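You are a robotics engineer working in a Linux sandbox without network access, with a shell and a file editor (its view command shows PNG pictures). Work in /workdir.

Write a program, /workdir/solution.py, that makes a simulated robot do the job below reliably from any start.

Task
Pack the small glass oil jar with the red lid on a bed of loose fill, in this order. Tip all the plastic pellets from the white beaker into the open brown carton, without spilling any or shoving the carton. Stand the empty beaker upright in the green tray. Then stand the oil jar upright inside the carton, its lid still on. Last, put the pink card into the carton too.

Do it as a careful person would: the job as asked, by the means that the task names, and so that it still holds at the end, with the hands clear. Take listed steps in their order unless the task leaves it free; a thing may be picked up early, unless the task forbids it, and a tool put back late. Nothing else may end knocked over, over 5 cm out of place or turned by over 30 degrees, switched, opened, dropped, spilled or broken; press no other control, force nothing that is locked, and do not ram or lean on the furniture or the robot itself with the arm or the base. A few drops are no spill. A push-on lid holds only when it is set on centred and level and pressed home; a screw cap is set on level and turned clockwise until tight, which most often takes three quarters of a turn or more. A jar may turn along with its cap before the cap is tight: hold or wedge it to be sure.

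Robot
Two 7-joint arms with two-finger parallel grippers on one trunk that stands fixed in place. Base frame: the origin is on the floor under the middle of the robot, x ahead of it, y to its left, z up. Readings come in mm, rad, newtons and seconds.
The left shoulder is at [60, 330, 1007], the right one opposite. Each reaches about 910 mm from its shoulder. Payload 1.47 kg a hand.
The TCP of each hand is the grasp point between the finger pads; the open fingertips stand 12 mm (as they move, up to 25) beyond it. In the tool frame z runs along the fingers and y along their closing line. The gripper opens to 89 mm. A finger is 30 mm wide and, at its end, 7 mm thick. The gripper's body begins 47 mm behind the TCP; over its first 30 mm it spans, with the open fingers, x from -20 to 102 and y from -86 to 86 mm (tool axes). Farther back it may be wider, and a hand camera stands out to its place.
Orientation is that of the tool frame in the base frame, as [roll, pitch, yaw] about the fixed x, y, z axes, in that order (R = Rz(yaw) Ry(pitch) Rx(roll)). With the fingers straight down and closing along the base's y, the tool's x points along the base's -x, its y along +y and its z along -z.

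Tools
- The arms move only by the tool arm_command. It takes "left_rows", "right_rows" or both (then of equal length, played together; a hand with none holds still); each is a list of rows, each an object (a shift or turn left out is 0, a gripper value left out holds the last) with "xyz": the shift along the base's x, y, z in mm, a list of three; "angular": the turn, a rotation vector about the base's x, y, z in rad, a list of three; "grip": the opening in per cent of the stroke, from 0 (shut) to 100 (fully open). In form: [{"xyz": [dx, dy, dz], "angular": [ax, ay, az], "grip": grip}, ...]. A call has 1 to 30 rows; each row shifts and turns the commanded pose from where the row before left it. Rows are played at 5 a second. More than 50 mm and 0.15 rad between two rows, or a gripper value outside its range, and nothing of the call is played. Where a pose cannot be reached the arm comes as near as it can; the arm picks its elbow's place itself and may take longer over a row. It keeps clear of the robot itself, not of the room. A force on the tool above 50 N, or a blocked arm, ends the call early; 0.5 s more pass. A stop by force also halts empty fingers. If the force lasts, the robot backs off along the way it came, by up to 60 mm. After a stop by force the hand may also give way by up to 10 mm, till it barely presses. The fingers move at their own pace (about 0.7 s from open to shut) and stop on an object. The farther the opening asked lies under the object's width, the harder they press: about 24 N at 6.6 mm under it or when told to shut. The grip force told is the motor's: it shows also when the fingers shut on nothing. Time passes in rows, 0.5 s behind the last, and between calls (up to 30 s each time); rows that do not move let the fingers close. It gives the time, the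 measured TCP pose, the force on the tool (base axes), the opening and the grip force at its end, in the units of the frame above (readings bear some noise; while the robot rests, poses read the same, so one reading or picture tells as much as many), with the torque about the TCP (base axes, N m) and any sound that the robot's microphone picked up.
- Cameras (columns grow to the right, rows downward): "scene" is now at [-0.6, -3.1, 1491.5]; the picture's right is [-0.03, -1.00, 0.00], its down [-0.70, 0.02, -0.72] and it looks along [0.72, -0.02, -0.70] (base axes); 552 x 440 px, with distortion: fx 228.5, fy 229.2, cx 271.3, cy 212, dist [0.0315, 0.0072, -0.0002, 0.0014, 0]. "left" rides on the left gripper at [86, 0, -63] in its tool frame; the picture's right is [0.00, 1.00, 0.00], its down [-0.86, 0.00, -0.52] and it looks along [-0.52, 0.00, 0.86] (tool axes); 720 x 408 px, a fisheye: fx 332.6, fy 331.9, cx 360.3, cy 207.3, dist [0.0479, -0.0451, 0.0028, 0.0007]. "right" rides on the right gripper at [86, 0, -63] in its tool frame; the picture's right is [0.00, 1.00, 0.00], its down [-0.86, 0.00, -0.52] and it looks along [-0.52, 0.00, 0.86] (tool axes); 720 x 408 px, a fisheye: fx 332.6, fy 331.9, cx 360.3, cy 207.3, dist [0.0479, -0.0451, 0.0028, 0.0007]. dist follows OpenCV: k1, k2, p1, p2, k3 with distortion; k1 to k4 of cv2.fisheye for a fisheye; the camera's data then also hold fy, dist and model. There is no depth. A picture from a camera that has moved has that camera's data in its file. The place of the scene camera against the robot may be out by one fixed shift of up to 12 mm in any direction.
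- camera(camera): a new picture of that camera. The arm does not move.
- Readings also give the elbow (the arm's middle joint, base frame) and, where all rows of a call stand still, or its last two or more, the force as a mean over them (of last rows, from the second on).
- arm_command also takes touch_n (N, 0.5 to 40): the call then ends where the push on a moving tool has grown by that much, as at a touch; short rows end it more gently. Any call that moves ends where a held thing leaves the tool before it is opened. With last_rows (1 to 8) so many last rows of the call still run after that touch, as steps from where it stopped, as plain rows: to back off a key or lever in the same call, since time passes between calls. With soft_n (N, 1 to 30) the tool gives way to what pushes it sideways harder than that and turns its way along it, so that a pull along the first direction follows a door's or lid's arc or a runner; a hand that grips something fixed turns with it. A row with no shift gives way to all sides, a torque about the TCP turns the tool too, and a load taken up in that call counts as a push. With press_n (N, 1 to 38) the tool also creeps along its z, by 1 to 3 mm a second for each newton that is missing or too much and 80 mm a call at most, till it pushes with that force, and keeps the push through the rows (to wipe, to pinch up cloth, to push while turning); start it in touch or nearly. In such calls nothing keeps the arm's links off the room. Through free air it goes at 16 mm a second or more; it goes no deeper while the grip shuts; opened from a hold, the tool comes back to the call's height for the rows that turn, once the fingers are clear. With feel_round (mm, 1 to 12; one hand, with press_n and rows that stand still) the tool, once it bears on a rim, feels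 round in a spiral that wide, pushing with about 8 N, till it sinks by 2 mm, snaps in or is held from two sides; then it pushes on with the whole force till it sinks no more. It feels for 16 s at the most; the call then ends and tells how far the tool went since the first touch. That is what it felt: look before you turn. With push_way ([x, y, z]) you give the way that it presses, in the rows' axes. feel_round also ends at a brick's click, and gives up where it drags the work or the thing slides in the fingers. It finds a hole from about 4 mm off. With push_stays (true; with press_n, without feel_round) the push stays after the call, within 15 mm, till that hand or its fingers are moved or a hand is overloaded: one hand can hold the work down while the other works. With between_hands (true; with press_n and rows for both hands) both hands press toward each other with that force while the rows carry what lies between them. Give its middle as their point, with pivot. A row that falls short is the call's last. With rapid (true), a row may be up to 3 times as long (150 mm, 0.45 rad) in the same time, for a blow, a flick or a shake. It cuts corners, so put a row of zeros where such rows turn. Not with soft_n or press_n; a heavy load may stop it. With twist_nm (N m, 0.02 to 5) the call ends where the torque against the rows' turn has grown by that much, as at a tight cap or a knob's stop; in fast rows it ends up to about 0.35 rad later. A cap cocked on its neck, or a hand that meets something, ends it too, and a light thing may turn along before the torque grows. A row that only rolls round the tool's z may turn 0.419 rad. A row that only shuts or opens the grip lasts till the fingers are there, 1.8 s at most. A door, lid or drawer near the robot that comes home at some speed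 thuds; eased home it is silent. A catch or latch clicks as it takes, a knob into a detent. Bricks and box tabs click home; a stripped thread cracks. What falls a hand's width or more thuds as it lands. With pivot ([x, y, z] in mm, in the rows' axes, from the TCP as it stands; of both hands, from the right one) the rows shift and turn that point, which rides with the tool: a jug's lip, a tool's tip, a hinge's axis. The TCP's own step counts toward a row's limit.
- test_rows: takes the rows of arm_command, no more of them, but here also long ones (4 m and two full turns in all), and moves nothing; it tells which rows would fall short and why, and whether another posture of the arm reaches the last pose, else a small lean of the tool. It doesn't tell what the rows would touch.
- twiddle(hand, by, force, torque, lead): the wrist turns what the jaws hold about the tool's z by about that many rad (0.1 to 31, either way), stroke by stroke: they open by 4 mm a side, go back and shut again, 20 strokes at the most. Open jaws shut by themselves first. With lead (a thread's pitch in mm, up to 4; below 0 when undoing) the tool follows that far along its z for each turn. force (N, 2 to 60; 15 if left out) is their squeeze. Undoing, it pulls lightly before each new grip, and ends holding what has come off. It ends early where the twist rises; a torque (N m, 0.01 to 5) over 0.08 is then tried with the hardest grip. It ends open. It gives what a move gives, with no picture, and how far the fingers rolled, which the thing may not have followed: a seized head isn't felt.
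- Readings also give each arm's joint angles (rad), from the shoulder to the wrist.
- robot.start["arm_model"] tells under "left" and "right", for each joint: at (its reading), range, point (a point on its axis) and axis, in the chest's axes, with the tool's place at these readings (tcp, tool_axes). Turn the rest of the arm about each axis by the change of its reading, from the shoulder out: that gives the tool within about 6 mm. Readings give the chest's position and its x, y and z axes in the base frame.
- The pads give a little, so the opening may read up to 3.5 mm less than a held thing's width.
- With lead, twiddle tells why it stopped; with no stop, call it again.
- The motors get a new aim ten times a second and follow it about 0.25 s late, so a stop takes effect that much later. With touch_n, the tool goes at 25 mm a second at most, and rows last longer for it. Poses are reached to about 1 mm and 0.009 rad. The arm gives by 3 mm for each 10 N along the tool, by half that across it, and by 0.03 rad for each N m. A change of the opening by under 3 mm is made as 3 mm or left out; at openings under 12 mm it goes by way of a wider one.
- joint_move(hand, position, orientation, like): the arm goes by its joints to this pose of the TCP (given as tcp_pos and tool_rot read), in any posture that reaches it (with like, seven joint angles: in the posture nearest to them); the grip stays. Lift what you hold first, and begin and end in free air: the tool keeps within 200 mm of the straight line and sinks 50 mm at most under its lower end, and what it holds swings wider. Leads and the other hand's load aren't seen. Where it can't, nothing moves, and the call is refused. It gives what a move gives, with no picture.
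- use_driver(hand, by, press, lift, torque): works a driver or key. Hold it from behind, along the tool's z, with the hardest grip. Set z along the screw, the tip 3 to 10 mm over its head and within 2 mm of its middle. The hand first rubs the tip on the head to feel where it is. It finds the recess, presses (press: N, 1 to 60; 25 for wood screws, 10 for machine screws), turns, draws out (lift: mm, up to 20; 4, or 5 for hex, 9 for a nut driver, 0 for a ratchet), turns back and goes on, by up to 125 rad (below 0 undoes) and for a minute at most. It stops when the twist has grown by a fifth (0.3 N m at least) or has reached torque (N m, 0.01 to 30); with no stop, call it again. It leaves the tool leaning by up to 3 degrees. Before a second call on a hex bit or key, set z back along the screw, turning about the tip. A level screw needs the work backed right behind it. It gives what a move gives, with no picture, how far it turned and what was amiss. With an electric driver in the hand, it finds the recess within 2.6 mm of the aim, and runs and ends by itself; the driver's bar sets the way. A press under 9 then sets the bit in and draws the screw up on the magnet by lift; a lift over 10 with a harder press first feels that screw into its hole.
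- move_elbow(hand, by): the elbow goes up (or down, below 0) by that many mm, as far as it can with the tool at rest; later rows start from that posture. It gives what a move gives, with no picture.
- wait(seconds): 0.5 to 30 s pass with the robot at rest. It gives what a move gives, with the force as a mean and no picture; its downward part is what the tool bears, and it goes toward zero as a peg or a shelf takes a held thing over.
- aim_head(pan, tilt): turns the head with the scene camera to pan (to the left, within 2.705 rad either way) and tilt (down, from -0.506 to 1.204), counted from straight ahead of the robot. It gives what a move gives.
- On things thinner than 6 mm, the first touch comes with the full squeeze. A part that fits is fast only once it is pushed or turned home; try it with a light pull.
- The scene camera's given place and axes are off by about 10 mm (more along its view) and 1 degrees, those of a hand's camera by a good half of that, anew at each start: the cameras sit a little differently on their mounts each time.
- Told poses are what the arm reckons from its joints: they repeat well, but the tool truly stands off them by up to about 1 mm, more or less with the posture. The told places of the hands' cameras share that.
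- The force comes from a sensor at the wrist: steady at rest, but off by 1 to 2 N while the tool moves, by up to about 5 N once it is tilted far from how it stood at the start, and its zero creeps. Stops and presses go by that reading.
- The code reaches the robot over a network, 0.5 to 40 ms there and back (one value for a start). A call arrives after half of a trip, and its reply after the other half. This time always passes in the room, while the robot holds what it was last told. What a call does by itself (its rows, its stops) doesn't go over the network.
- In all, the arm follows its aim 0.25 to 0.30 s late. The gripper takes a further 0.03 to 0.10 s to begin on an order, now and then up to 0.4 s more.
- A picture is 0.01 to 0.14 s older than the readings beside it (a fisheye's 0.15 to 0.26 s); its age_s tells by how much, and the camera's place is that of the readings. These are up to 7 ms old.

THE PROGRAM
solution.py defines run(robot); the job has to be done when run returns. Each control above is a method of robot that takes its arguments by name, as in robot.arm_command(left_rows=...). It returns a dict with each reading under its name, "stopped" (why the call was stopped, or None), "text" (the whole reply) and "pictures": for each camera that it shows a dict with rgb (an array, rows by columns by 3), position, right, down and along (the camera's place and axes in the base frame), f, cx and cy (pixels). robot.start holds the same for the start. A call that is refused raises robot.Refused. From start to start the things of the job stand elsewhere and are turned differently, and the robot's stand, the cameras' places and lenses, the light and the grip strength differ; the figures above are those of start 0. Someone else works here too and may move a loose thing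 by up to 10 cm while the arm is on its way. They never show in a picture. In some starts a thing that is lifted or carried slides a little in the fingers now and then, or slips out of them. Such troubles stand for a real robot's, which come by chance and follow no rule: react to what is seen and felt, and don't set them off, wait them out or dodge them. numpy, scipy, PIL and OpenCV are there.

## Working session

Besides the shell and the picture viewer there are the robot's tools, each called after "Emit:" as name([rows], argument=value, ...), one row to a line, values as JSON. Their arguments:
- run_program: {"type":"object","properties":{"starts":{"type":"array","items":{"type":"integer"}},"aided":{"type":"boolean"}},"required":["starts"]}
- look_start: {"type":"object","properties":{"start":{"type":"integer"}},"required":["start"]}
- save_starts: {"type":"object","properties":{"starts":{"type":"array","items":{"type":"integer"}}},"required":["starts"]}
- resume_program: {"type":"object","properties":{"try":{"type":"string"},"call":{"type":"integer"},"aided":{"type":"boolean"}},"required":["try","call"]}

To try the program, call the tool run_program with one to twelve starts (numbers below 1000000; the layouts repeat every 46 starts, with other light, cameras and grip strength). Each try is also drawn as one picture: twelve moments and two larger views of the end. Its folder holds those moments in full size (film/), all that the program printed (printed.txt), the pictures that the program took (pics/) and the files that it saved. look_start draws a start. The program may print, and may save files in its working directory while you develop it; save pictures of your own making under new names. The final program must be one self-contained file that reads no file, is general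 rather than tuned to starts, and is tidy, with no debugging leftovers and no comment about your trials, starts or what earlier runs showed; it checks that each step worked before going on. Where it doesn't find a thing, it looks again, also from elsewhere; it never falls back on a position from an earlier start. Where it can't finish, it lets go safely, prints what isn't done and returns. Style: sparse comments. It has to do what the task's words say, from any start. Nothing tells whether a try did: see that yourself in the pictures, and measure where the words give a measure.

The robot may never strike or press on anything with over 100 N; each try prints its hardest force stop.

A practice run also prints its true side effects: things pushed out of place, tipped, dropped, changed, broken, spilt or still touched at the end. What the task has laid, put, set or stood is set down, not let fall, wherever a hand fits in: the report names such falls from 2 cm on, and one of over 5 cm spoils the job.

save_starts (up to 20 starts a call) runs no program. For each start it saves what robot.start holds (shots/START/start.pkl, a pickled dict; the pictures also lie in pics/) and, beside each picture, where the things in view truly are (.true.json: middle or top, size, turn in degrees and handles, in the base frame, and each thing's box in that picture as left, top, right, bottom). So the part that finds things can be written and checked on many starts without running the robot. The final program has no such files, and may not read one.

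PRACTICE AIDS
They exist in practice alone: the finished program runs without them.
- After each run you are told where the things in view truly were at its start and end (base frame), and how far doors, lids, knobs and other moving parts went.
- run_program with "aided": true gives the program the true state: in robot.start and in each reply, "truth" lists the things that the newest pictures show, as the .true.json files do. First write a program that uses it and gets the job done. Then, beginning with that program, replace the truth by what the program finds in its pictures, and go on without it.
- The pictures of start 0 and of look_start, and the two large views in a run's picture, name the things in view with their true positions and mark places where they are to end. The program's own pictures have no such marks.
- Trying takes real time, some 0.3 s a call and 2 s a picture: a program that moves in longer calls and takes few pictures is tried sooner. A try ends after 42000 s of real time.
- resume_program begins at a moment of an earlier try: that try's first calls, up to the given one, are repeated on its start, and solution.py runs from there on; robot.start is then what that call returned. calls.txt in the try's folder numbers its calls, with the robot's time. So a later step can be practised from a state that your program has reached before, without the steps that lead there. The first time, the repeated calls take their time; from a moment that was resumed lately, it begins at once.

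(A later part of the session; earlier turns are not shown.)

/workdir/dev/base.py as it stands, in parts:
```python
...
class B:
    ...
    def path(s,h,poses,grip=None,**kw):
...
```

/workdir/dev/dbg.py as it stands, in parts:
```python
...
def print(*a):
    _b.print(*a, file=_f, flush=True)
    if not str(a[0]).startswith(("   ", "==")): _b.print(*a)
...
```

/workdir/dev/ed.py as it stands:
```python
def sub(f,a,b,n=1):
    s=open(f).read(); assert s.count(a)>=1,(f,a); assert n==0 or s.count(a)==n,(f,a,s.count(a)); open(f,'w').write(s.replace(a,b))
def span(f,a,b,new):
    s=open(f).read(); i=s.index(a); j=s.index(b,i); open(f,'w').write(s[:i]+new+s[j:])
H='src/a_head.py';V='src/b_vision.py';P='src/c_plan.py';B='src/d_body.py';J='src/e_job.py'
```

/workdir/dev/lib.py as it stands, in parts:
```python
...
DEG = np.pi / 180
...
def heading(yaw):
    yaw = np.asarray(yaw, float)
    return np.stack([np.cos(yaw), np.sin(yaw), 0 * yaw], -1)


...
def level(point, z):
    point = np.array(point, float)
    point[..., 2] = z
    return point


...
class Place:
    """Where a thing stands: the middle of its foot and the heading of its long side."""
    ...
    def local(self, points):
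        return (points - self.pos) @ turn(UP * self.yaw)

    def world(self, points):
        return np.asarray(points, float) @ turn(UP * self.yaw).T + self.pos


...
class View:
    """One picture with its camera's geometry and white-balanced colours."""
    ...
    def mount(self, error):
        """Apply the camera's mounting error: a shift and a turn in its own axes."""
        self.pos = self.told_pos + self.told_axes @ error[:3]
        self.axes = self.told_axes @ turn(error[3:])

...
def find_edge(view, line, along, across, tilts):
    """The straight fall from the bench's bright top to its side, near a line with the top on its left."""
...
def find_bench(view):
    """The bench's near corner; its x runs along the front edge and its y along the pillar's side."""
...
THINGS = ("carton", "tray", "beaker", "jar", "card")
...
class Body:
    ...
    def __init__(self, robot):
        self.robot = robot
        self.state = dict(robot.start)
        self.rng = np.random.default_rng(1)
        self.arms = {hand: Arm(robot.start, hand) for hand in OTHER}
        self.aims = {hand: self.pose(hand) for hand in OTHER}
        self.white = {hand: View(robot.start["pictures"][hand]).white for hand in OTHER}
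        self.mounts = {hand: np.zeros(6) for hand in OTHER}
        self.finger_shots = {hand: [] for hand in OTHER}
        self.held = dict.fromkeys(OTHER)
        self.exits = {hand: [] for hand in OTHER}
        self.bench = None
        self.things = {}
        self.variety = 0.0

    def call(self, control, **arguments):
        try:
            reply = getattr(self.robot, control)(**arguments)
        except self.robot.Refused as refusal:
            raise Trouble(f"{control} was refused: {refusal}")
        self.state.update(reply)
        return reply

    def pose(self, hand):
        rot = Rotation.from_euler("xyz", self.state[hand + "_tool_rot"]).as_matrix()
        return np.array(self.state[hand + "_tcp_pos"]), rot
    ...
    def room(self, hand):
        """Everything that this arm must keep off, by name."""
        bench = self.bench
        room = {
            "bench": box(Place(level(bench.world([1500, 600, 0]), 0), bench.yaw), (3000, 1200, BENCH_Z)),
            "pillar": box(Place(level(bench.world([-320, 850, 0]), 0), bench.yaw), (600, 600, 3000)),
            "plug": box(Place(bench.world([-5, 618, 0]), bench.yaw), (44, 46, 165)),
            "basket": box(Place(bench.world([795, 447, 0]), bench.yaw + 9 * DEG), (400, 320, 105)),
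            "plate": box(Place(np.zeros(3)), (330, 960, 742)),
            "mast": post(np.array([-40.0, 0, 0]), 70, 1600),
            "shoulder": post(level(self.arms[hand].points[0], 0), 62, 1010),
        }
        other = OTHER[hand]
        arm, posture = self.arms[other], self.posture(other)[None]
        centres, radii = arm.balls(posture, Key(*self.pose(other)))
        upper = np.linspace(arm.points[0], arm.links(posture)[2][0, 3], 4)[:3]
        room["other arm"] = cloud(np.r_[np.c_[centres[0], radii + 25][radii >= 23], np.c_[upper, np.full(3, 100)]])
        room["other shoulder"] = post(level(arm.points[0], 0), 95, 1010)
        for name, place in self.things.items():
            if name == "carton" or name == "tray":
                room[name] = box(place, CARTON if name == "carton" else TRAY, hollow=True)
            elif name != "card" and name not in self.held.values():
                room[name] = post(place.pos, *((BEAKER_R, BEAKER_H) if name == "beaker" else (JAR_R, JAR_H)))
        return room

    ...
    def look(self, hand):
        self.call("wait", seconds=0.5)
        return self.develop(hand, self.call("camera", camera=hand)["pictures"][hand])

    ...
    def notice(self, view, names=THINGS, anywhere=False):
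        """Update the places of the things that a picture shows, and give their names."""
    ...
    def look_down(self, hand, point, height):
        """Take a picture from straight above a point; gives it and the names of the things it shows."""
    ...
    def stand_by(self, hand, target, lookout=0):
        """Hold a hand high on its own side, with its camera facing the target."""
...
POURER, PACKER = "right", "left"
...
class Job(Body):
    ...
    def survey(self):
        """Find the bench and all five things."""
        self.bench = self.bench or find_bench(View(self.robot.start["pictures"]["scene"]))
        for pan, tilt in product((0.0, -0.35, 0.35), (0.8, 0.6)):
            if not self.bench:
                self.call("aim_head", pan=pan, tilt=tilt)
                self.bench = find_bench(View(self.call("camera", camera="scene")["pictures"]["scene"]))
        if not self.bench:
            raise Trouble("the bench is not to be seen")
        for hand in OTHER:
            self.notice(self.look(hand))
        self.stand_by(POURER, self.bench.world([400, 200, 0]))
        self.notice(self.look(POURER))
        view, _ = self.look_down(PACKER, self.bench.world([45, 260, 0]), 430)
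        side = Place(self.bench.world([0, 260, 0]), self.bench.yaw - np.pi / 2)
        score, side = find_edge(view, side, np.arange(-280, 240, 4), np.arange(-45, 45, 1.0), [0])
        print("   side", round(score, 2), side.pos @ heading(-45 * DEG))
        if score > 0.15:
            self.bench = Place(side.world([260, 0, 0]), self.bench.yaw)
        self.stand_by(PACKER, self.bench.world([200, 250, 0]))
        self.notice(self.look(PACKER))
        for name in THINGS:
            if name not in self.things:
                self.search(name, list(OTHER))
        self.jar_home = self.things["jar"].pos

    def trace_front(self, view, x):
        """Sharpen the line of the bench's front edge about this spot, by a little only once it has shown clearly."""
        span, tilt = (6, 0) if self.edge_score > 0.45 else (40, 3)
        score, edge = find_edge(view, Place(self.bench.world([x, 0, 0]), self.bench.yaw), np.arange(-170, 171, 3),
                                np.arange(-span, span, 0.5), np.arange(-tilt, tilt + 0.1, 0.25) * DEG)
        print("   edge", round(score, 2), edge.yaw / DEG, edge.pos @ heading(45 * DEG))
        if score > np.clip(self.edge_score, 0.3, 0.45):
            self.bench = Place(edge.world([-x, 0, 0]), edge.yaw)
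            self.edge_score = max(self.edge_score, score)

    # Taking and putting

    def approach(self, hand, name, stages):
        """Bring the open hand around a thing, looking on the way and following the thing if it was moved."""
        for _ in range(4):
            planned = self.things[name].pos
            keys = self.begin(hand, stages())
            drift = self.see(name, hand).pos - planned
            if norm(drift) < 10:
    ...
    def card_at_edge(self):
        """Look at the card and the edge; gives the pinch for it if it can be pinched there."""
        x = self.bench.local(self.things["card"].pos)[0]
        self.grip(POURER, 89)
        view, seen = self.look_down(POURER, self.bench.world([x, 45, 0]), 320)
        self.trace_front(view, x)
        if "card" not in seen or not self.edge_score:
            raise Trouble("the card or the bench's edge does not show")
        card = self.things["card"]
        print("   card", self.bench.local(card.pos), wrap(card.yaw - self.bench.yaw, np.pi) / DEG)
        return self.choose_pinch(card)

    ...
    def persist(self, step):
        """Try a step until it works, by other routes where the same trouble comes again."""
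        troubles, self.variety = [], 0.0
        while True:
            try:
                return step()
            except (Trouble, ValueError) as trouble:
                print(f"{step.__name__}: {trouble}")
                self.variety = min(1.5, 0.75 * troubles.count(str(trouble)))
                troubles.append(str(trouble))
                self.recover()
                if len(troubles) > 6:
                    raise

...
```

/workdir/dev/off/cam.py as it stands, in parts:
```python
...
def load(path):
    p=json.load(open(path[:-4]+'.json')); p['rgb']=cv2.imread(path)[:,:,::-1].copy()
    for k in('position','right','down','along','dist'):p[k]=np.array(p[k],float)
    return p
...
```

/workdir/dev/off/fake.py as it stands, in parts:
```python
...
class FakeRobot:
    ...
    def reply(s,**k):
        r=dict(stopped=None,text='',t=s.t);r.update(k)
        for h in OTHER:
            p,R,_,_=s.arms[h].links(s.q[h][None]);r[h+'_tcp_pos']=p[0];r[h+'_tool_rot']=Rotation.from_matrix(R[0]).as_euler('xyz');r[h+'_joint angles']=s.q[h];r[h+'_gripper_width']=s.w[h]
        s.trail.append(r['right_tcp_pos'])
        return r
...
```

View /workdir/dev/o.png

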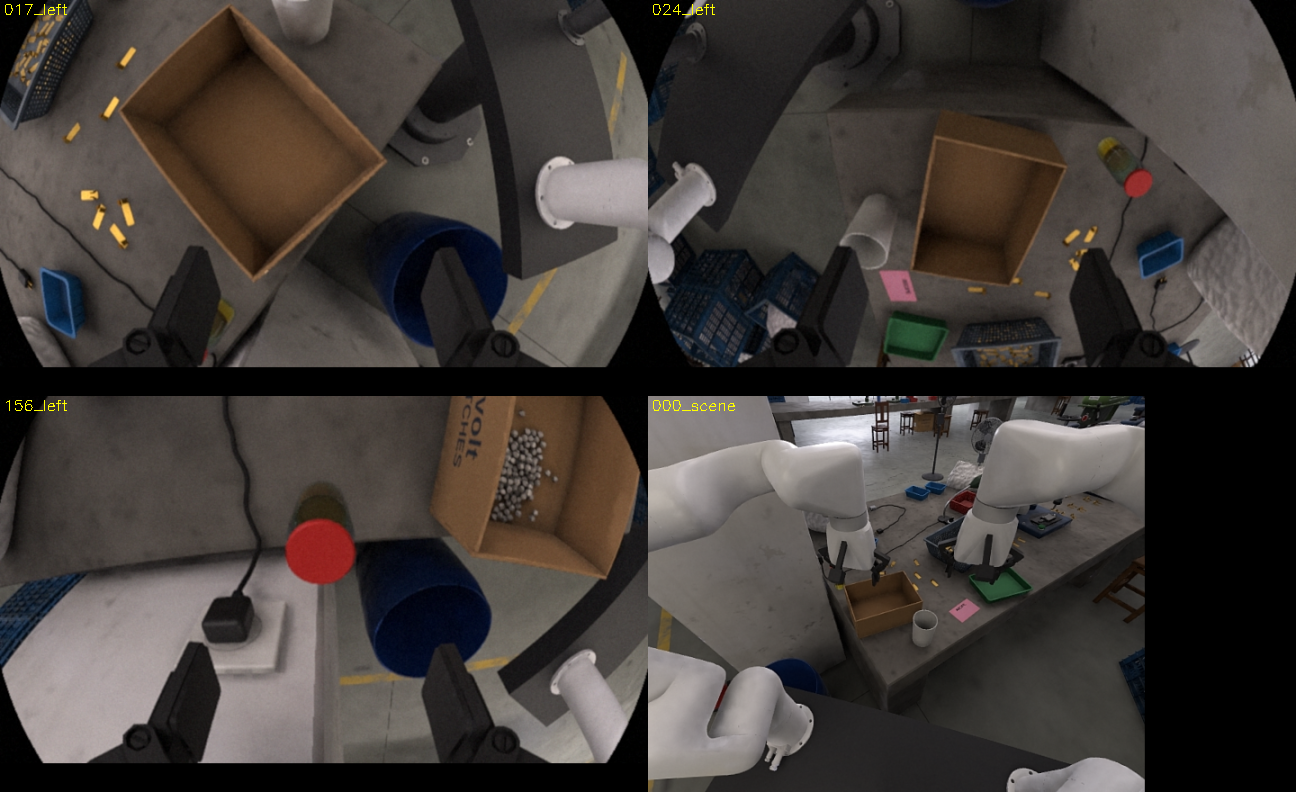

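```bash
cd /workdir/dev; cat > t30.py <<'E'
import pickle,glob,numpy as np,cam,os,sys
from lib import *
np.set_printoptions(precision=1,suppress=True,linewidth=200)
def res(x,q): return (x-q+25)%50-25
seen=set(); E=[]
for d in sorted(glob.glob('/workdir/runs/02[2367]_*')+glob.glob('/workdir/runs/035_*'))[::-1]:
    k=int(d.split('start')[1])
    if k in seen or not os.path.exists(d+'/state_pour.pkl'): continue
    seen.add(k)
    n,s=pickle.load(open(d+'/state_pour.pkl','rb'))
    b=find_bench(View(cam.load(d+'/pics/000_scene.png')))
    def view(h,i):
        v=View(cam.load(sorted(glob.glob(d+f'/pics/*_{h}.png'))[i]),s['white'][h]); v.mount(s['mounts'][h]); return v
    out=[]
    def uv(b): return res(b.world([0,550,0])@heading(-45*DEG),111), res(b.world([0,550,0])@heading(45*DEG),785), b.yaw/DEG+45
    e0=uv(b)
    sf,f=find_edge(view('right',2),Place(b.world([400,0,0]),b.yaw),np.arange(-380,381,4),np.arange(-45,45,1.0),np.arange(-3,3.1,0.25)*DEG)
    b=Place(f.world([-400,0,0]),f.yaw)
    for i in (2,3):
        ss,e=find_edge(view('left',i),Place(b.world([0,260,0]),b.yaw-np.pi/2),np.arange(-280,240,4),np.arange(-45,45,1.0),[0])
        out+=[ss,uv(Place(e.world([260,0,0]),b.yaw))[0]]
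    print(k,'scene',np.array(e0),'front %.2f'%sf,np.array(uv(b)[1:]),'side down %.2f %.1f standby %.2f %.1f'%tuple(out))
E
python3 t30.py
```

```text
44 scene [-19.8  13.3   0.5] front 0.56 [-8.3  1. ] side down 0.36 -6.2 standby 0.31 -7.2
43 scene [-15.6   1.8   1.5] front 0.53 [-8.3  0.3] side down 0.12 -11.7 standby 0.13 3.3
42 scene [8.3 5.1 0.5] front 0.42 [-8.1  0.3] side down 0.34 -4.2 standby 0.30 2.8
41 scene [-7.9 11.5  1. ] front 0.57 [-6.7 -0.2] side down 0.15 -4.1 standby 0.16 -4.1
40 scene [-5.4  8.5  0. ] front 0.59 [ 1.2 -0.2] side down 0.32 7.0 standby 0.30 6.0
39 scene [ -5.6 -23.2  -1. ] front 0.78 [1.1 0.2] side down 0.55 1.4 standby 0.32 -4.6
38 scene [ 2.6 -7.5  0. ] front 0.67 [-7.8 -0.2] side down 0.54 -2.0 standby 0.36 1.0
37 scene [-22.7   1.1  -1.5] front 0.51 [-8.2  0. ] side down 0.48 -1.2 standby 0.31 -4.2
36 scene [ 3.  -9.  -1.5] front 0.44 [-8.3  0. ] side down 0.03 21.5 standby 0.11 1.5
35 scene [23.5 -6.8  0.5] front 0.62 [-9.8  0.5] side down 0.60 -0.4 standby 0.36 -4.4
34 scene [14.6 24.5  0. ] front 0.38 [-8.  -0.5] side down 0.30 4.1 standby 0.18 2.1
33 scene [ 3.2 20.3  1.5] front 0.44 [-8.  0.] side down 0.52 -3.5 standby 0.35 -5.5
32 scene [-13.9  -3.8   1. ] front 0.48 [-10.   -0.2] side down 0.69 1.0 standby 0.40 2.0
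31 scene [-22.2  13.3   0.5] front 0.81 [0.8 0. ] side down 0.31 2.6 standby 0.24 -3.4
30 scene [18.6  0.5  0. ] front 0.59 [ 0.7 -0.8] side down 0.47 3.8 standby 0.25 0.8
29 scene [-6.8  0.4  1. ] front 0.74 [-10.6   1. ] side down 0.35 -4.6 standby 0.30 -6.6
28 scene [ 22.8 -13.2   1.5] front 0.57 [ 2.2 -0.2] side down 0.60 0.4 standby 0.37 -4.6
27 scene [12.6  6.5  0. ] front 0.62 [0.5 0. ] side down 0.55 2.6 standby 0.39 -3.4
26 scene [-21.4   4.5   0. ] front 0.53 [-0.3 -0.8] side down 0.43 2.7 standby 0.26 0.7
25 scene [-21.4   0.5   0. ] front 0.47 [-8.8 -0.2] side down 0.42 3.0 standby 0.26 4.0
22 scene [-22.8  -8.3  -0.5] front 0.52 [-7.7  0. ] side down 0.41 -5.6 standby 0.23 -2.6
15 scene [-1.4 -5.5  0. ] front 0.58 [-11.5   0. ] side down 0.03 9.6 standby 0.14 14.6
24 scene [-6.1 -6.6  1.5] front 0.43 [-1.7  0.3] side down 0.59 -0.2 standby 0.39 -3.2
23 scene [-6.3  1.6 -0.5] front 0.62 [-6.1 -0.2] side down 0.54 1.3 standby 0.39 0.3
21 scene [ 13.5 -19.3   1. ] front 0.78 [-0.2  0. ] side down 0.64 -0.9 standby 0.36 -6.9
13 scene [-7.4 -5.5  0. ] front 0.63 [-2.5  0. ] side down 0.02 21.6 standby 0.09 5.6
9 scene [-9.4 21.8  0.5] front 0.47 [-9.7  1. ] side down 0.30 -10.5 standby 0.28 -10.5
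20 scene [19.3 -4.2 -0.5] front 0.57 [-9.4  0.2] side down 0.23 2.0 standby 0.23 2.0
19 scene [-22.   -8.7   0.5] front 0.53 [0.8 0. ] side down 0.22 2.8 standby 0.22 2.8
18 scene [ 7.6 -9.3  0.5] front 0.60 [-8.8  0. ] side down 0.31 -23.7 standby 0.31 -23.7
17 scene [-11.   17.6  -0.5] front 0.55 [ 1.9 -0.2] side down 0.39 -4.5 standby 0.37 -4.5
16 scene [-9.4  4.5  0. ] front 0.62 [-7.8 -0.2] side down 0.37 -1.0 standby 0.36 -1.0
14 scene [-22.5 -15.    1. ] front 0.55 [-9.7  0.3] side down 0.32 -7.4 standby 0.32 -7.4
12 scene [ 7.4 23.3  3. ] front 0.41 [-9.  0.] side down 0.28 -6.3 standby 0.28 -6.3
11 scene [ -0.3 -15.3  -1. ] front 0.53 [-10.    0.2] side down 0.42 -4.4 standby 0.43 -4.4
10 scene [-20.   1.   1.] front 0.47 [-0.2 -0.2] side down 0.26 -2.1 standby 0.25 -3.1
8 scene [ -9.4 -11.5   0. ] front 0.82 [0.5 0. ] side down 0.25 2.6 standby 0.21 -4.4
6 scene [  9.9 -14.8   2. ] front 0.52 [-9.4  1.3] side down 0.28 -1.1 standby 0.27 -1.1
5 scene [-11.4 -19.5   0. ] front 0.47 [-11.3   0.2] side down 0.42 1.4 standby 0.43 1.4
3 scene [-5.1  5.6 -0.5] front 0.46 [-6.2  0.8] side down 0.41 -9.0 standby 0.42 -9.0
```

```bash
cd /workdir/dev; python3 - <<'E'
from ed import *
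span(J,'''        self.stand_by(POURER, self.bench.world([400, 200, 0]))''','''        for name in THINGS:
            if name not in self.things:''','''        self.stand_by(POURER, self.bench.world([400, 200, 0]))
        view = self.look(POURER)
        self.notice(view)
        self.trace_front(view, 400, 380, 45, 3, 0.2)
        view, _ = self.look_down(PACKER, self.bench.world([20, 260, 0]), 430)
        self.stand_by(PACKER, self.bench.world([200, 250, 0]))
        views = [view, self.look(PACKER)]
        self.notice(views[1])
        side = Place(self.bench.world([0, 260, 0]), self.bench.yaw - np.pi / 2)
        score, side = max((find_edge(view, side, np.arange(-280, 240, 4), np.arange(-35, 35, 1.0), [0]) for view in views),
                          key=lambda found: found[0])
        print("   side", round(score, 2), side.pos @ heading(-45 * DEG))
        if score > 0.12:
            self.bench = Place(side.world([260, 0, 0]), self.bench.yaw)
''')
span(J,'    def trace_front','    # Taking and putting','''    def trace_front(self, view, x, length, span, tilt, least):
        """Correct the bench's front edge about this spot if it shows clearly enough; gives how clearly."""
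        score, edge = find_edge(view, Place(self.bench.world([x, 0, 0]), self.bench.yaw), np.arange(-length, length, 3),
                                np.arange(-span, span, 0.5), np.arange(-tilt, tilt + 0.1, 0.25) * DEG)
        print("   edge", round(score, 2), edge.yaw / DEG, edge.pos @ heading(45 * DEG))
        if score < least:
            return 0.0
        self.bench = Place(edge.world([-x, 0, 0]), edge.yaw)
        return score

''')
sub(J,'''        self.trace_front(view, x)
''','''        span, tilt = (6, 0) if self.edge_score > 0.45 else (22, 1.5)
        least = np.clip(0.9 * self.edge_score, 0.15, 0.4)
        self.edge_score = max(self.edge_score, self.trace_front(view, x, 170, span, tilt, least))
''')
sub(B,'''        self.variety = 0.0
''','''        self.variety = 0.0
        self.leeway = 12.0
''')
sub(B,'''        self.state.update(reply)
        return reply
''','''        self.state.update(reply)
        if "blocked" in (reply.get("stopped") or ""):
            self.leeway = min(42.0, self.leeway + 10)
        return reply
''')
sub(B,'''        bench = self.bench
''','''        bench, extra = self.bench, 2 * self.leeway
''')
sub(B,'(600, 600, 3000)','(600 + extra, 600 + extra, 3000)')
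sub(J,'''                self.variety = min(1.5, 0.75 * troubles.count(str(trouble)))
                troubles.append(str(trouble))
''','''                self.variety = min(1.5, 0.75 * troubles.count(str(trouble)[:14]))
                troubles.append(str(trouble)[:14])
''')
E
./build.sh dbg.py; cat fake.py | head -70; cat t20.py
```

```text
"""Kinematic stand-in: perfect sight, no physics."""
import lib;from lib import *;import cam
N={'carton':'packing carton','tray':'tray','card':'lot card','jar':'oil jar','beaker':'pellet beaker'}
class FakeRobot:
    class Refused(Exception):pass
    def __init__(s,n):
        s.start=cam.start(n);s.arms={h:Arm(s.start,h) for h in OTHER};s.q={h:np.array(s.start[h+'_joint angles']) for h in OTHER};s.w={h:88.8 for h in OTHER};s.t=0;s.trail=[]
    def reply(s,**k):
        r=dict(stopped=None,text='',t=s.t);r.update(k)
        for h in OTHER:
            p,R,_,_=s.arms[h].links(s.q[h][None]);r[h+'_tcp_pos']=p[0];r[h+'_tool_rot']=Rotation.from_matrix(R[0]).as_euler('xyz');r[h+'_joint angles']=s.q[h];r[h+'_gripper_width']=s.w[h]
        s.trail.append(r['right_tcp_pos'])
        return r
    def wait(s,seconds):s.t+=seconds;return s.reply()
    def joint_move(s,hand,position,orientation,like):
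        s.t+=abs(s.q[hand]-like).max()/.75+.5;s.q[hand]=np.array(like);return s.reply()
    def arm_command(s,left_rows=None,right_rows=None,**k):
        h='left' if left_rows else 'right';a=s.arms[h];p,R,_,_=a.links(s.q[h][None])
        for row in left_rows or right_rows:
            if 'grip' in row:s.w[h]=row['grip']*.888
            p=p+row.get('xyz',np.zeros(3));R=turn(row.get('angular',np.zeros(3)))@R
            s.q[h]=a.solve(s.q[h][None],p,R,3)[0][0];s.t+=.2
        s.t+=.5
        return s.reply()
def setup(n):
    r=FakeRobot(n);j=Job(r);T=cam.truth(n)
    b=find_bench(View(r.start['pictures']['scene']));ax,ay=heading(-45*DEG),heading(45*DEG)
    y=round((b.world([300,0,0])@ay+10-35)/50)*50+35;x=round((b.world([0,250,0])@ax+20-13)/50)*50+13
    for t in cam.alltruth(n):
        if t['name']=='brass contact' and abs(t['yaw']+142)<1.5:d=np.array(t['centre'])-(742,64,727);x=113+d@ax;y=235+d@ay
    j.bench=Place(level(x*ax+y*ay,720),-45*DEG)
    j.things={k:Place(level(T[v]['centre'],720),0. if k in('jar','beaker') else T[v]['yaw']*DEG,3.) for k,v in N.items()}
    return j
from fake import *
import sys,time
np.set_printoptions(precision=1,suppress=True,linewidth=200)
log=[]
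_b=Body.begin
def begin(self,hand,stages,free=True):
    t=time.time();best=self.plan(hand,stages,free)
    if not best:raise Trouble('no way '+str([len(s) for s in stages])+sys._getframe(1).f_code.co_name)
    keys=best[3][0].keys;a=self.arms[hand];room=self.room(hand)
    q=(self.posture(hand) if best[1] is None else best[1])[None];gap=99
    for k in keys:
        p,R,_,_=a.links(q);n=8
        for i in range(1,n+1):
            q,_=a.solve(q,p+(k.pos-p)*i/n,turn(turn_between(R,k.rot)*i/n)@R,3);gap=min(gap,a.gaps(q,k,room).min())
    if len(keys)>1:log.append(f'{best[0]:.1f}/{gap:.0f}'+('' if best[1] is None else 'j'))
    if best[1] is None:self.move(hand,keys[:1])
    elif not self.transfer(hand,best[1],keys[0]):log.append('NOSWING');return begin(self,hand,stages,free)
    return keys
Body.begin=begin
def one(s,shake=0):
    j=setup(s);log.clear();R,L='right','left';rng=np.random.default_rng(s+shake);t=time.time()
    try:
        j.stand_by(R,j.bench.world([400,200,0]));j.stand_by(L,j.bench.world([200,250,0]))
        log.append('grasp');k=j.begin(R,[j.beaker_grasps(),j.pours(),j.beaker_stands()]);j.move(R,k[1:]);j.held[R]='beaker'
        log.append('pour');k=j.begin(R,[j.pours(),j.beaker_stands()],False);j.move(R,k[1:])
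        tilt=k[3].rot@k[0].rot.T@UP;c=j.things['carton'];bed=c.local(k[3].pos+tilt*(58+POUR_THROW));j.bed=level(bed,13)
        j.stand_by(L,j.things['tray'].pos)
        log.append('stand');k=j.begin(R,[j.beaker_stands()]);j.move(R,k[1:]);j.held[R]=None;j.things['beaker']=Place(level(k[1].pos,724))
        j.stand_by(R,c.pos)
        log.append('jar');k=j.begin(L,j.jar_stages());j.move(L,k[1:]);j.held[L]='jar';log.append(str(np.array(j.jar_grasp)/DEG))
        k=j.begin(L,[j.jar_stands(*j.jar_grasp)],False);j.move(L,k[1:]);j.held[L]=None;j.things['jar']=Place(c.world(j.bed))
        j.stand_by(L,c.pos)
        if shake:
            while True:
                c0=j.things['card'];c=Place(c0.pos+heading(rng.uniform(0,7))*rng.uniform(50,100),c0.yaw);pts=c.world(grid(Place(np.zeros(3)),np.linspace(-63,63,9),np.linspace(-38,38,7)).reshape(-1,3))
                if j.bench.local(c.pos)[1]>15 and j.bench.local(c.pos)[0]>40 and box(j.things['carton'],CARTON)(pts).min()>8 and box(j.things['tray'],TRAY)(pts).min()>8 and j.room(R)['basket'](pts).min()>8:break
            j.things['card']=c;c=j.things['carton']
        log.append('slide');j.grip(R,0);c0=j.things['card'];k=j.begin(R,[j.choose_slide()]);j.move(R,k[1:]);c1=Place(c0.pos+level(k[-2].pos-k[2].pos,0)+6*heading(45*DEG),c0.yaw)
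        log.append(f'{j.bench.local(c0.pos)[:2].round()}>{j.bench.local(c1.pos)[0]:.0f} th{wrap(c0.yaw-j.bench.yaw,np.pi)/DEG:.0f} lean{np.arccos(min(1,-k[0].rot[2,2]))/DEG:.0f}')
        p=j.choose_pinch(c1);log.append(f'pinch{p.kind[0]:.0f},{p.kind[2]},{p.kind[3]} dr{p.draw:.0f}');k=j.begin(R,[[p]]);j.move(R,k[1:]);j.grip(R,0);j.held[R]='card'
        log.append('lay');j.robot.trail=[];t1=j.robot.t;k=j.begin(R,[j.card_lays(p)]);log.append(f'out{max([0]+[j.room(R)["bench"](level(x,0)) for x in j.robot.trail]):.0f} {j.robot.t-t1:.0f}s');j.move(R,k[1:]);log.append(f'h{(k[1].rot@turn([0,-p.kind[3]*DEG,0]))[2,2]*-p.kind[0]:.0f}>{k[2].pos[2]-724-4-24:.0f}')
    except Trouble as e:log.append('FAIL '+str(e))
    print(s,*log,f'{j.robot.t:.0f}s cpu {time.time()-t:.0f}',flush=True)
if __name__=='__main__':
    for s in eval(sys.argv[1]):one(s,int(sys.argv[2]) if len(sys.argv)>2 else 0)
```

```bash
cd /workdir/dev; sed -i "s/    r=FakeRobot(n);j=Job(r);T=cam.truth(n)/    r=FakeRobot(n);j=Job(r);T=cam.truth(n);j.leeway=float(__import__('os').environ.get('LEE',12))/" fake.py; export OMP_NUM_THREADS=1 OPENBLAS_NUM_THREADS=1; (LEE=23 python3 t20.py "range(0,46,2)" > off/a.txt 2>&1 &  LEE=23 python3 t20.py "range(1,46,2)" > off/b.txt 2>&1; wait); cat off/a.txt off/b.txt | sort -n | sed -E 's/grasp.* jar /jar /; s/ slide.* lay / lay /' | cut -c1-110
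```

```text
0 jar 0.2/25 [ 90. 180.] 0.1/28 lay 1.7/12 out0 6s h70>42 101s cpu 14
1 jar 0.2/25 [70.  0.] 0.1/28 lay 2.6/14j out0 6s h112>76 100s cpu 19
2 jar is out of reach 60s cpu 7
3 jar 0.9/24j [ 90. 180.] 0.2/28 lay 2.0/12j out0 6s h70>42 107s cpu 18
4 jar is out of reach 58s cpu 7
5 jar 0.5/21 [90.  0.] 0.1/28 lay 2.8/5j out0 5s h70>26 104s cpu 16
6 jar 0.1/25 [ 90. 180.] 0.0/28 lay 2.0/17 out0 6s h112>76 97s cpu 21
7 jar 0.2/25 [90.  0.] 0.1/27 lay 1.8/12 out0 6s h70>42 95s cpu 17
8 jar 0.4/25j [ 90. 180.] 0.1/27 slide 0.1/43 [279.  70.]>425 th60 lean0 pinch127,-90,30 dr0 2.9/38 FAIL the r
9 jar 0.2/25 [70.  0.] 0.1/27 lay 1.6/16 out0 6s h112>58 104s cpu 21
10 jar 0.4/25j [ 90. 180.] 0.0/28 lay 2.0/12j out0 6s h70>42 102s cpu 17
11 jar 0.9/22j [ 70. 180.] 0.3/21 lay 2.1/19j out0 5s h112>76 111s cpu 19
12 jar 0.4/22 [90.  0.] 0.1/28 lay 1.7/12 out0 6s h70>42 105s cpu 14
13 jar 0.2/25 [ 90. 180.] 0.1/28 lay 2.1/12j out0 7s h70>42 101s cpu 15
14 jar 0.2/25 [70.  0.] 0.1/28 lay 1.7/16 out0 6s h112>58 103s cpu 16
15 jar 0.2/25 [ 70. 180.] 0.1/28 lay 2.9/14j out0 7s h112>76 99s cpu 15
16 jar 0.2/25 [90.  0.] 0.1/27 lay 2.1/12j out21 5s h70>42 101s cpu 14
17 jar 0.4/25j [ 90. 180.] 0.1/28 lay 2.3/14 out0 4s h112>76 99s cpu 15
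18 jar 0.2/25 [70.  0.] 0.1/28 lay 1.9/12 out0 5s h70>42 100s cpu 12
19 jar 0.1/25 [ 90. 180.] 0.0/28 lay 2.6/14j out0 5s h112>76 103s cpu 18
20 jar 0.2/25 [70.  0.] 0.1/28 lay 2.2/17 out0 6s h112>76 102s cpu 16
21 jar 0.2/25 [70.  0.] 0.1/27 lay 2.6/14j out0 6s h112>76 103s cpu 18
22 jar 0.5/25j [90.  0.] 0.1/28 lay 2.0/12j out0 7s h70>42 98s cpu 16
23 jar 0.2/25 [70.  0.] 0.1/28 lay 2.6/14j out0 6s h112>76 96s cpu 17
24 jar 0.2/25 [ 90. 180.] 0.1/28 lay 2.0/12j out0 4s h70>42 94s cpu 14
25 jar 0.1/25 [ 90. 180.] 0.1/28 lay 1.9/12j out13 4s h70>42 99s cpu 13
26 jar 0.3/25 [ 90. 180.] 0.2/22 lay 2.6/14j out40 5s h112>76 99s cpu 16
27 jar is out of reach 47s cpu 6
28 jar 0.4/25j [90.  0.] 0.1/28 lay 2.6/14j out28 6s h112>76 91s cpu 18
29 jar 0.4/25j [ 90. 180.] 0.1/28 lay 1.7/12 out0 6s h70>42 106s cpu 21
30 jar 0.2/25 [70.  0.] 0.1/28 lay 2.0/12j out0 6s h70>42 94s cpu 12
31 jar 0.2/25 [70.  0.] 0.1/28 lay 2.6/14j out50 6s h112>76 103s cpu 18
32 jar 0.8/19j [ 70. 180.] 0.1/28 lay 1.9/16j out0 4s h112>58 106s cpu 18
33 jar 0.1/25 [ 90. 180.] 0.0/28 lay 1.7/15 out0 6s h112>58 101s cpu 16
34 jar 0.4/25 [70.  0.] 0.1/28 lay 2.0/12j out0 4s h70>42 109s cpu 15
35 jar 0.2/25 [90.  0.] 0.1/28 lay 2.6/14j out64 6s h112>76 103s cpu 18
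36 jar 0.2/25 [ 90. 180.] 0.1/28 lay 1.9/12 out0 4s h70>42 99s cpu 13
37 jar 0.2/25 [ 90. 180.] 0.0/28 lay 1.7/12 out0 6s h70>42 101s cpu 14
38 jar 0.1/25 [90.  0.] 0.0/27 lay 2.0/12j out0 6s h70>42 101s cpu 16
39 jar 0.5/20 [70.  0.] 0.1/28 lay 1.8/12 out0 4s h70>42 100s cpu 15
40 jar 0.2/25 [70.  0.] 0.1/26 lay 2.0/12j out0 5s h70>42 105s cpu 15
41 jar 0.4/25j [ 90. 180.] 0.0/28 lay 2.8/5j out8 5s h70>26 103s cpu 14
42 jar 0.2/25 [90.  0.] 0.0/28 lay 1.8/19 out0 4s h112>76 102s cpu 17
43 jar 0.2/25 [90.  0.] 0.1/27 lay 1.8/12 out0 4s h70>42 102s cpu 12
44 jar 0.2/25 [ 90. 180.] 0.1/28 lay 2.6/14j out40 6s h112>76 101s cpu 17
45 jar 0.2/25 [70.  0.] 0.0/28 lay 2.0/12j out0 7s h70>42 104s cpu 19
```

```bash
cd /workdir/dev; cat > t31.py <<'E'
import pickle,glob,numpy as np,cam,os,sys
from lib import *
np.set_printoptions(precision=1,suppress=True,linewidth=200)
def res(x,q): return (x-q+25)%50-25
seen=set(); E=[]
for d in sorted(glob.glob('/workdir/runs/02[67]_*')+glob.glob('/workdir/runs/035_*'))[::-1]:
    k=int(d.split('start')[1])
    if k in seen or not os.path.exists(d+'/state_pour.pkl'): continue
    seen.add(k)
    n,s=pickle.load(open(d+'/state_pour.pkl','rb'))
    b=Place(*s['bench']); u=b.world([0,260,0])@heading(-45*DEG); v=b.world([400,0,0])@heading(45*DEG)
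    u-=res(u,112); v-=res(v,235); b=Place(level(u*heading(-45*DEG)+v*heading(45*DEG),720),-45*DEG)
    def view(h,i):
        v=View(cam.load(sorted(glob.glob(d+f'/pics/*_{h}.png'))[i]),s['white'][h]); v.mount(s['mounts'][h]); return v
    out=[]
    for i in (2,3):
      vw=view('left',i)
      for al in (np.arange(-280,240,4),np.arange(-480,240,4),np.arange(-520,-280,4)):
        ss,e=find_edge(vw,Place(b.world([0,260,0]),b.yaw-np.pi/2),al,np.arange(-35,35,1.0),[0])
        out+=['%.2f %5.1f |'%(ss,b.local(e.pos)[0])]
    print(k,round(u),round(v),b.local(view('left',3).pos)[:2].round(),*out)
E
python3 t31.py; export OMP_NUM_THREADS=1; for l in 4 10 16; do echo LEE $l; LEE=$l python3 t20.py "[2,4,27]" | sed -E 's/grasp.* jar /jar /; s/ slide.*//' ; done
```

```text
44 112 185 [-162.  312.] 0.65  -2.0 | 0.42  -2.0 | 0.01   3.0 | 0.42  -4.0 | 0.33  -4.0 | 0.13   3.0 |
43 62 235 [-101.  258.] 0.03  -5.0 | 0.02  -5.0 | 0.00 -33.0 | 0.13   3.0 | 0.11   3.0 | 0.03   4.0 |
42 112 185 [-153.  309.] 0.34  -5.0 | 0.21  -5.0 | 0.00 -33.0 | 0.32   4.0 | 0.28   4.0 | 0.13   4.0 |
41 62 285 [-107.  203.] 0.01 -26.0 | 0.01  23.0 | 0.17  22.0 | 0.14  16.0 | 0.11  16.0 | 0.02   0.0 |
40 162 235 [-207.  260.] 0.32   6.0 | 0.25   6.0 | 0.07   6.0 | 0.31   4.0 | 0.27   4.0 | 0.10   5.0 |
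39 112 235 [-160.  261.] 0.56   2.0 | 0.47   2.0 | 0.18   7.0 | 0.33  -4.0 | 0.24  -4.0 | 0.11   4.0 |
38 112 235 [-151.  264.] 0.51  -5.0 | 0.32  -5.0 | 0.01  -1.0 | 0.37  -2.0 | 0.28  -2.0 | 0.14   4.0 |
37 162 185 [-196.  307.] 0.49  -2.0 | 0.31  -3.0 | 0.00  -3.0 | 0.32  -5.0 | 0.25  -5.0 | 0.11   2.0 |
36 62 185 [-109.  301.] 0.03  21.0 | 0.02  21.0 | 0.00 -33.0 | 0.11  -0.0 | 0.09  -0.0 | 0.02  17.0 |
35 112 285 [-160.  210.] 0.65   2.0 | 0.47   2.0 | 0.10   0.0 | 0.40  -3.0 | 0.30  -3.0 | 0.13   5.0 |
34 112 185 [-165.  310.] 0.32   2.0 | 0.31   2.0 | 0.21   6.0 | 0.25   0.0 | 0.26   0.0 | 0.27  -1.0 |
33 112 235 [-161.  262.] 0.54  -5.0 | 0.33  -5.0 | 0.00 -33.0 | 0.38  -7.0 | 0.29  -2.0 | 0.15  -1.0 |
32 112 185 [-150.  313.] 0.68  -1.0 | 0.45  -1.0 | 0.03   3.0 | 0.41   1.0 | 0.34   1.0 | 0.12   1.0 |
31 112 235 [-154.  254.] 0.31   2.0 | 0.28   2.0 | 0.17   6.0 | 0.24  -5.0 | 0.18  -5.0 | 0.12   3.0 |
30 112 235 [-155.  259.] 0.55   0.0 | 0.43   0.0 | 0.13   4.0 | 0.31  -4.0 | 0.23  -4.0 | 0.12   4.0 |
29 112 235 [-153.  254.] 0.60   1.0 | 0.40   1.0 | 0.03   4.0 | 0.40  -3.0 | 0.31  -3.0 | 0.14   4.0 |
28 112 235 [-154.  259.] 0.58  -2.0 | 0.39  -2.0 | 0.06   3.0 | 0.39  -7.0 | 0.30  -7.0 | 0.11   1.0 |
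27 112 235 [-152.  262.] 0.55   1.0 | 0.37   1.0 | 0.04   4.0 | 0.39  -4.0 | 0.30   3.0 | 0.11   2.0 |
26 112 235 [-155.  257.] 0.41  -2.0 | 0.30  -1.0 | 0.08   4.0 | 0.31  -5.0 | 0.23  -5.0 | 0.13   3.0 |
25 112 235 [-162.  260.] 0.41   1.0 | 0.33   1.0 | 0.14   5.0 | 0.27  -3.0 | 0.20  -3.0 | 0.12   4.0 |
22 112 235 [-153.  262.] 0.40  -6.0 | 0.25  -6.0 | 0.00 -33.0 | 0.24  -4.0 | 0.21  -2.0 | 0.14   0.0 |
15 62 285 [-105.  215.] 0.03   8.0 | 0.02   8.0 | 0.00 -26.0 | 0.14  14.0 | 0.12  14.0 | 0.02  -5.0 |
24 112 185 [-157.  307.] 0.61   0.0 | 0.38   0.0 | 0.00   3.0 | 0.38  -3.0 | 0.30  -3.0 | 0.13   3.0 |
23 112 285 [-154.  212.] 0.52  -1.0 | 0.43  -1.0 | 0.17   3.0 | 0.40  -2.0 | 0.30  -2.0 | 0.10   5.0 |
21 162 235 [-211.  265.] 0.64  -2.0 | 0.42  -2.0 | 0.04   3.0 | 0.36  -8.0 | 0.28  -8.0 | 0.10  -1.0 |
13 62 185 [-103.  310.] 0.03  20.0 | 0.02  20.0 | 0.00 -33.0 | 0.09   5.0 | 0.08   5.0 | 0.01   9.0 |
LEE 4
2 jar 1.0/17j [ 70. 180.] 0.1/27
4 jar 0.5/25j [ 70. 180.] 0.1/27
27 jar 1.2/14 [50.  0.] 0.2/22
LEE 10
2 jar 2.0/9j [ 70. 180.] 0.1/27
4 jar 1.0/17j [ 70. 180.] 0.1/27
27 jar 2.0/8 [50.  0.] 0.2/22
LEE 16
2 jar is out of reach 60s cpu 7
4 jar 2.1/9j [ 70. 180.] 0.1/27
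27 jar 2.7/6j [ 70. 180.] 0.0/27
```

```bash
cd /workdir/dev; ls; wc -l src/*; cat build.sh; cat src/a_head.py
```

```text
a.txt
b.txt
base.py
build.sh
cam.py
dbg.py
ed.py
fake.py
fing.pkl
kin.py
lay.py
lib.py
m0.png
m1.png
m2.png
m3.png
mont.py
o.png
off
src
src_v1
src_v2
sum.sh
t1.py
t10.py
t11.py
t12.py
t13.py
t14.py
t15.py
t16.py
t17.py
t18.py
t19.py
t2.py
t20.py
t21.py
t22.py
t23.py
t24.py
t25.py
t26.py
t27.py
t28.py
t29.py
t3.py
t30.py
t31.py
t4.py
t5.py
t6.py
t7.py
t8.py
t9.py
v.py
x1.py
x10.py
x11.py
x12.py
x2.py
x3.py
x4.py
x5.py
x6.py
x7.py
x8.py
x9.py
   78 src/a_head.py
  302 src/b_vision.py
  212 src/c_plan.py
  255 src/d_body.py
  694 src/e_job.py
 1541 total
#!/bin/bash
cd /workdir/dev; cat src/[a-y]_*.py > lib.py
if [ -n "$1" ]; then cat lib.py "$@" > ../solution.py; else cp lib.py ../solution.py; fi
"""Pour the pellets into the carton, stand the beaker in the tray, pack the jar and the card."""
from contextlib import suppress
from dataclasses import dataclass, replace
from itertools import product

import cv2
import numpy as np
from scipy.ndimage import gaussian_filter1d
from scipy.optimize import least_squares
from scipy.spatial.transform import Rotation

# Sizes of the bench and the things, in mm.
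BENCH_Z = 720.0
CARTON = np.array([280.0, 200.0, 120.0])
TRAY = np.array([240.0, 170.0, 35.0])
CARD = np.array([127.0, 76.0, 1.5])
FLOOR = 4.0
BEAKER_R, BEAKER_H, RIM_R = 44.0, 130.0, 43.2
JAR_R, JAR_H, LID_R, LID_H = 28.0, 133.0, 25.5, 8.0

# The edges of a finger that its hand's camera sees, in tool axes; y counts from the pad.
FINGER_EDGES = [((15.25, 7.3, -6), (15.25, 7.3, 8)), ((15.25, 6.6, 9.7), (15.25, 3.8, 9.7)),
                ((10, 0.36, 10.85), (-11, 0.36, 10.85)), ((-15.47, 0.36, 8.8), (-15.47, 0.36, -18)),
                ((7.61, 14.03, -24), (7.61, 14.03, -11))]

UP = np.array([0.0, 0.0, 1.0])
DEG = np.pi / 180


class Trouble(Exception):
    """A step did not go as planned."""


def heading(yaw):
    yaw = np.asarray(yaw, float)
    return np.stack([np.cos(yaw), np.sin(yaw), 0 * yaw], -1)


def turn(vector):
    return Rotation.from_rotvec(vector).as_matrix()


def turn_between(first, second):
    return Rotation.from_matrix(second @ np.swapaxes(first, -1, -2)).as_rotvec()


def level(point, z):
    point = np.array(point, float)
    point[..., 2] = z
    return point


def norm(vector):
    return np.linalg.norm(vector, axis=-1)


def wrap(angle, period=2 * np.pi):
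    return (angle + period / 2) % period - period / 2


@dataclass
class Place:
    """Where a thing stands: the middle of its foot and the heading of its long side."""
    pos: np.ndarray
    yaw: float = 0.0
    doubt: float = 0.0

    def local(self, points):
        return (points - self.pos) @ turn(UP * self.yaw)

    def world(self, points):
        return np.asarray(points, float) @ turn(UP * self.yaw).T + self.pos


def apart(first, second):
    return norm(first.pos - second.pos) + 100 * abs(wrap(first.yaw - second.yaw, np.pi))
```

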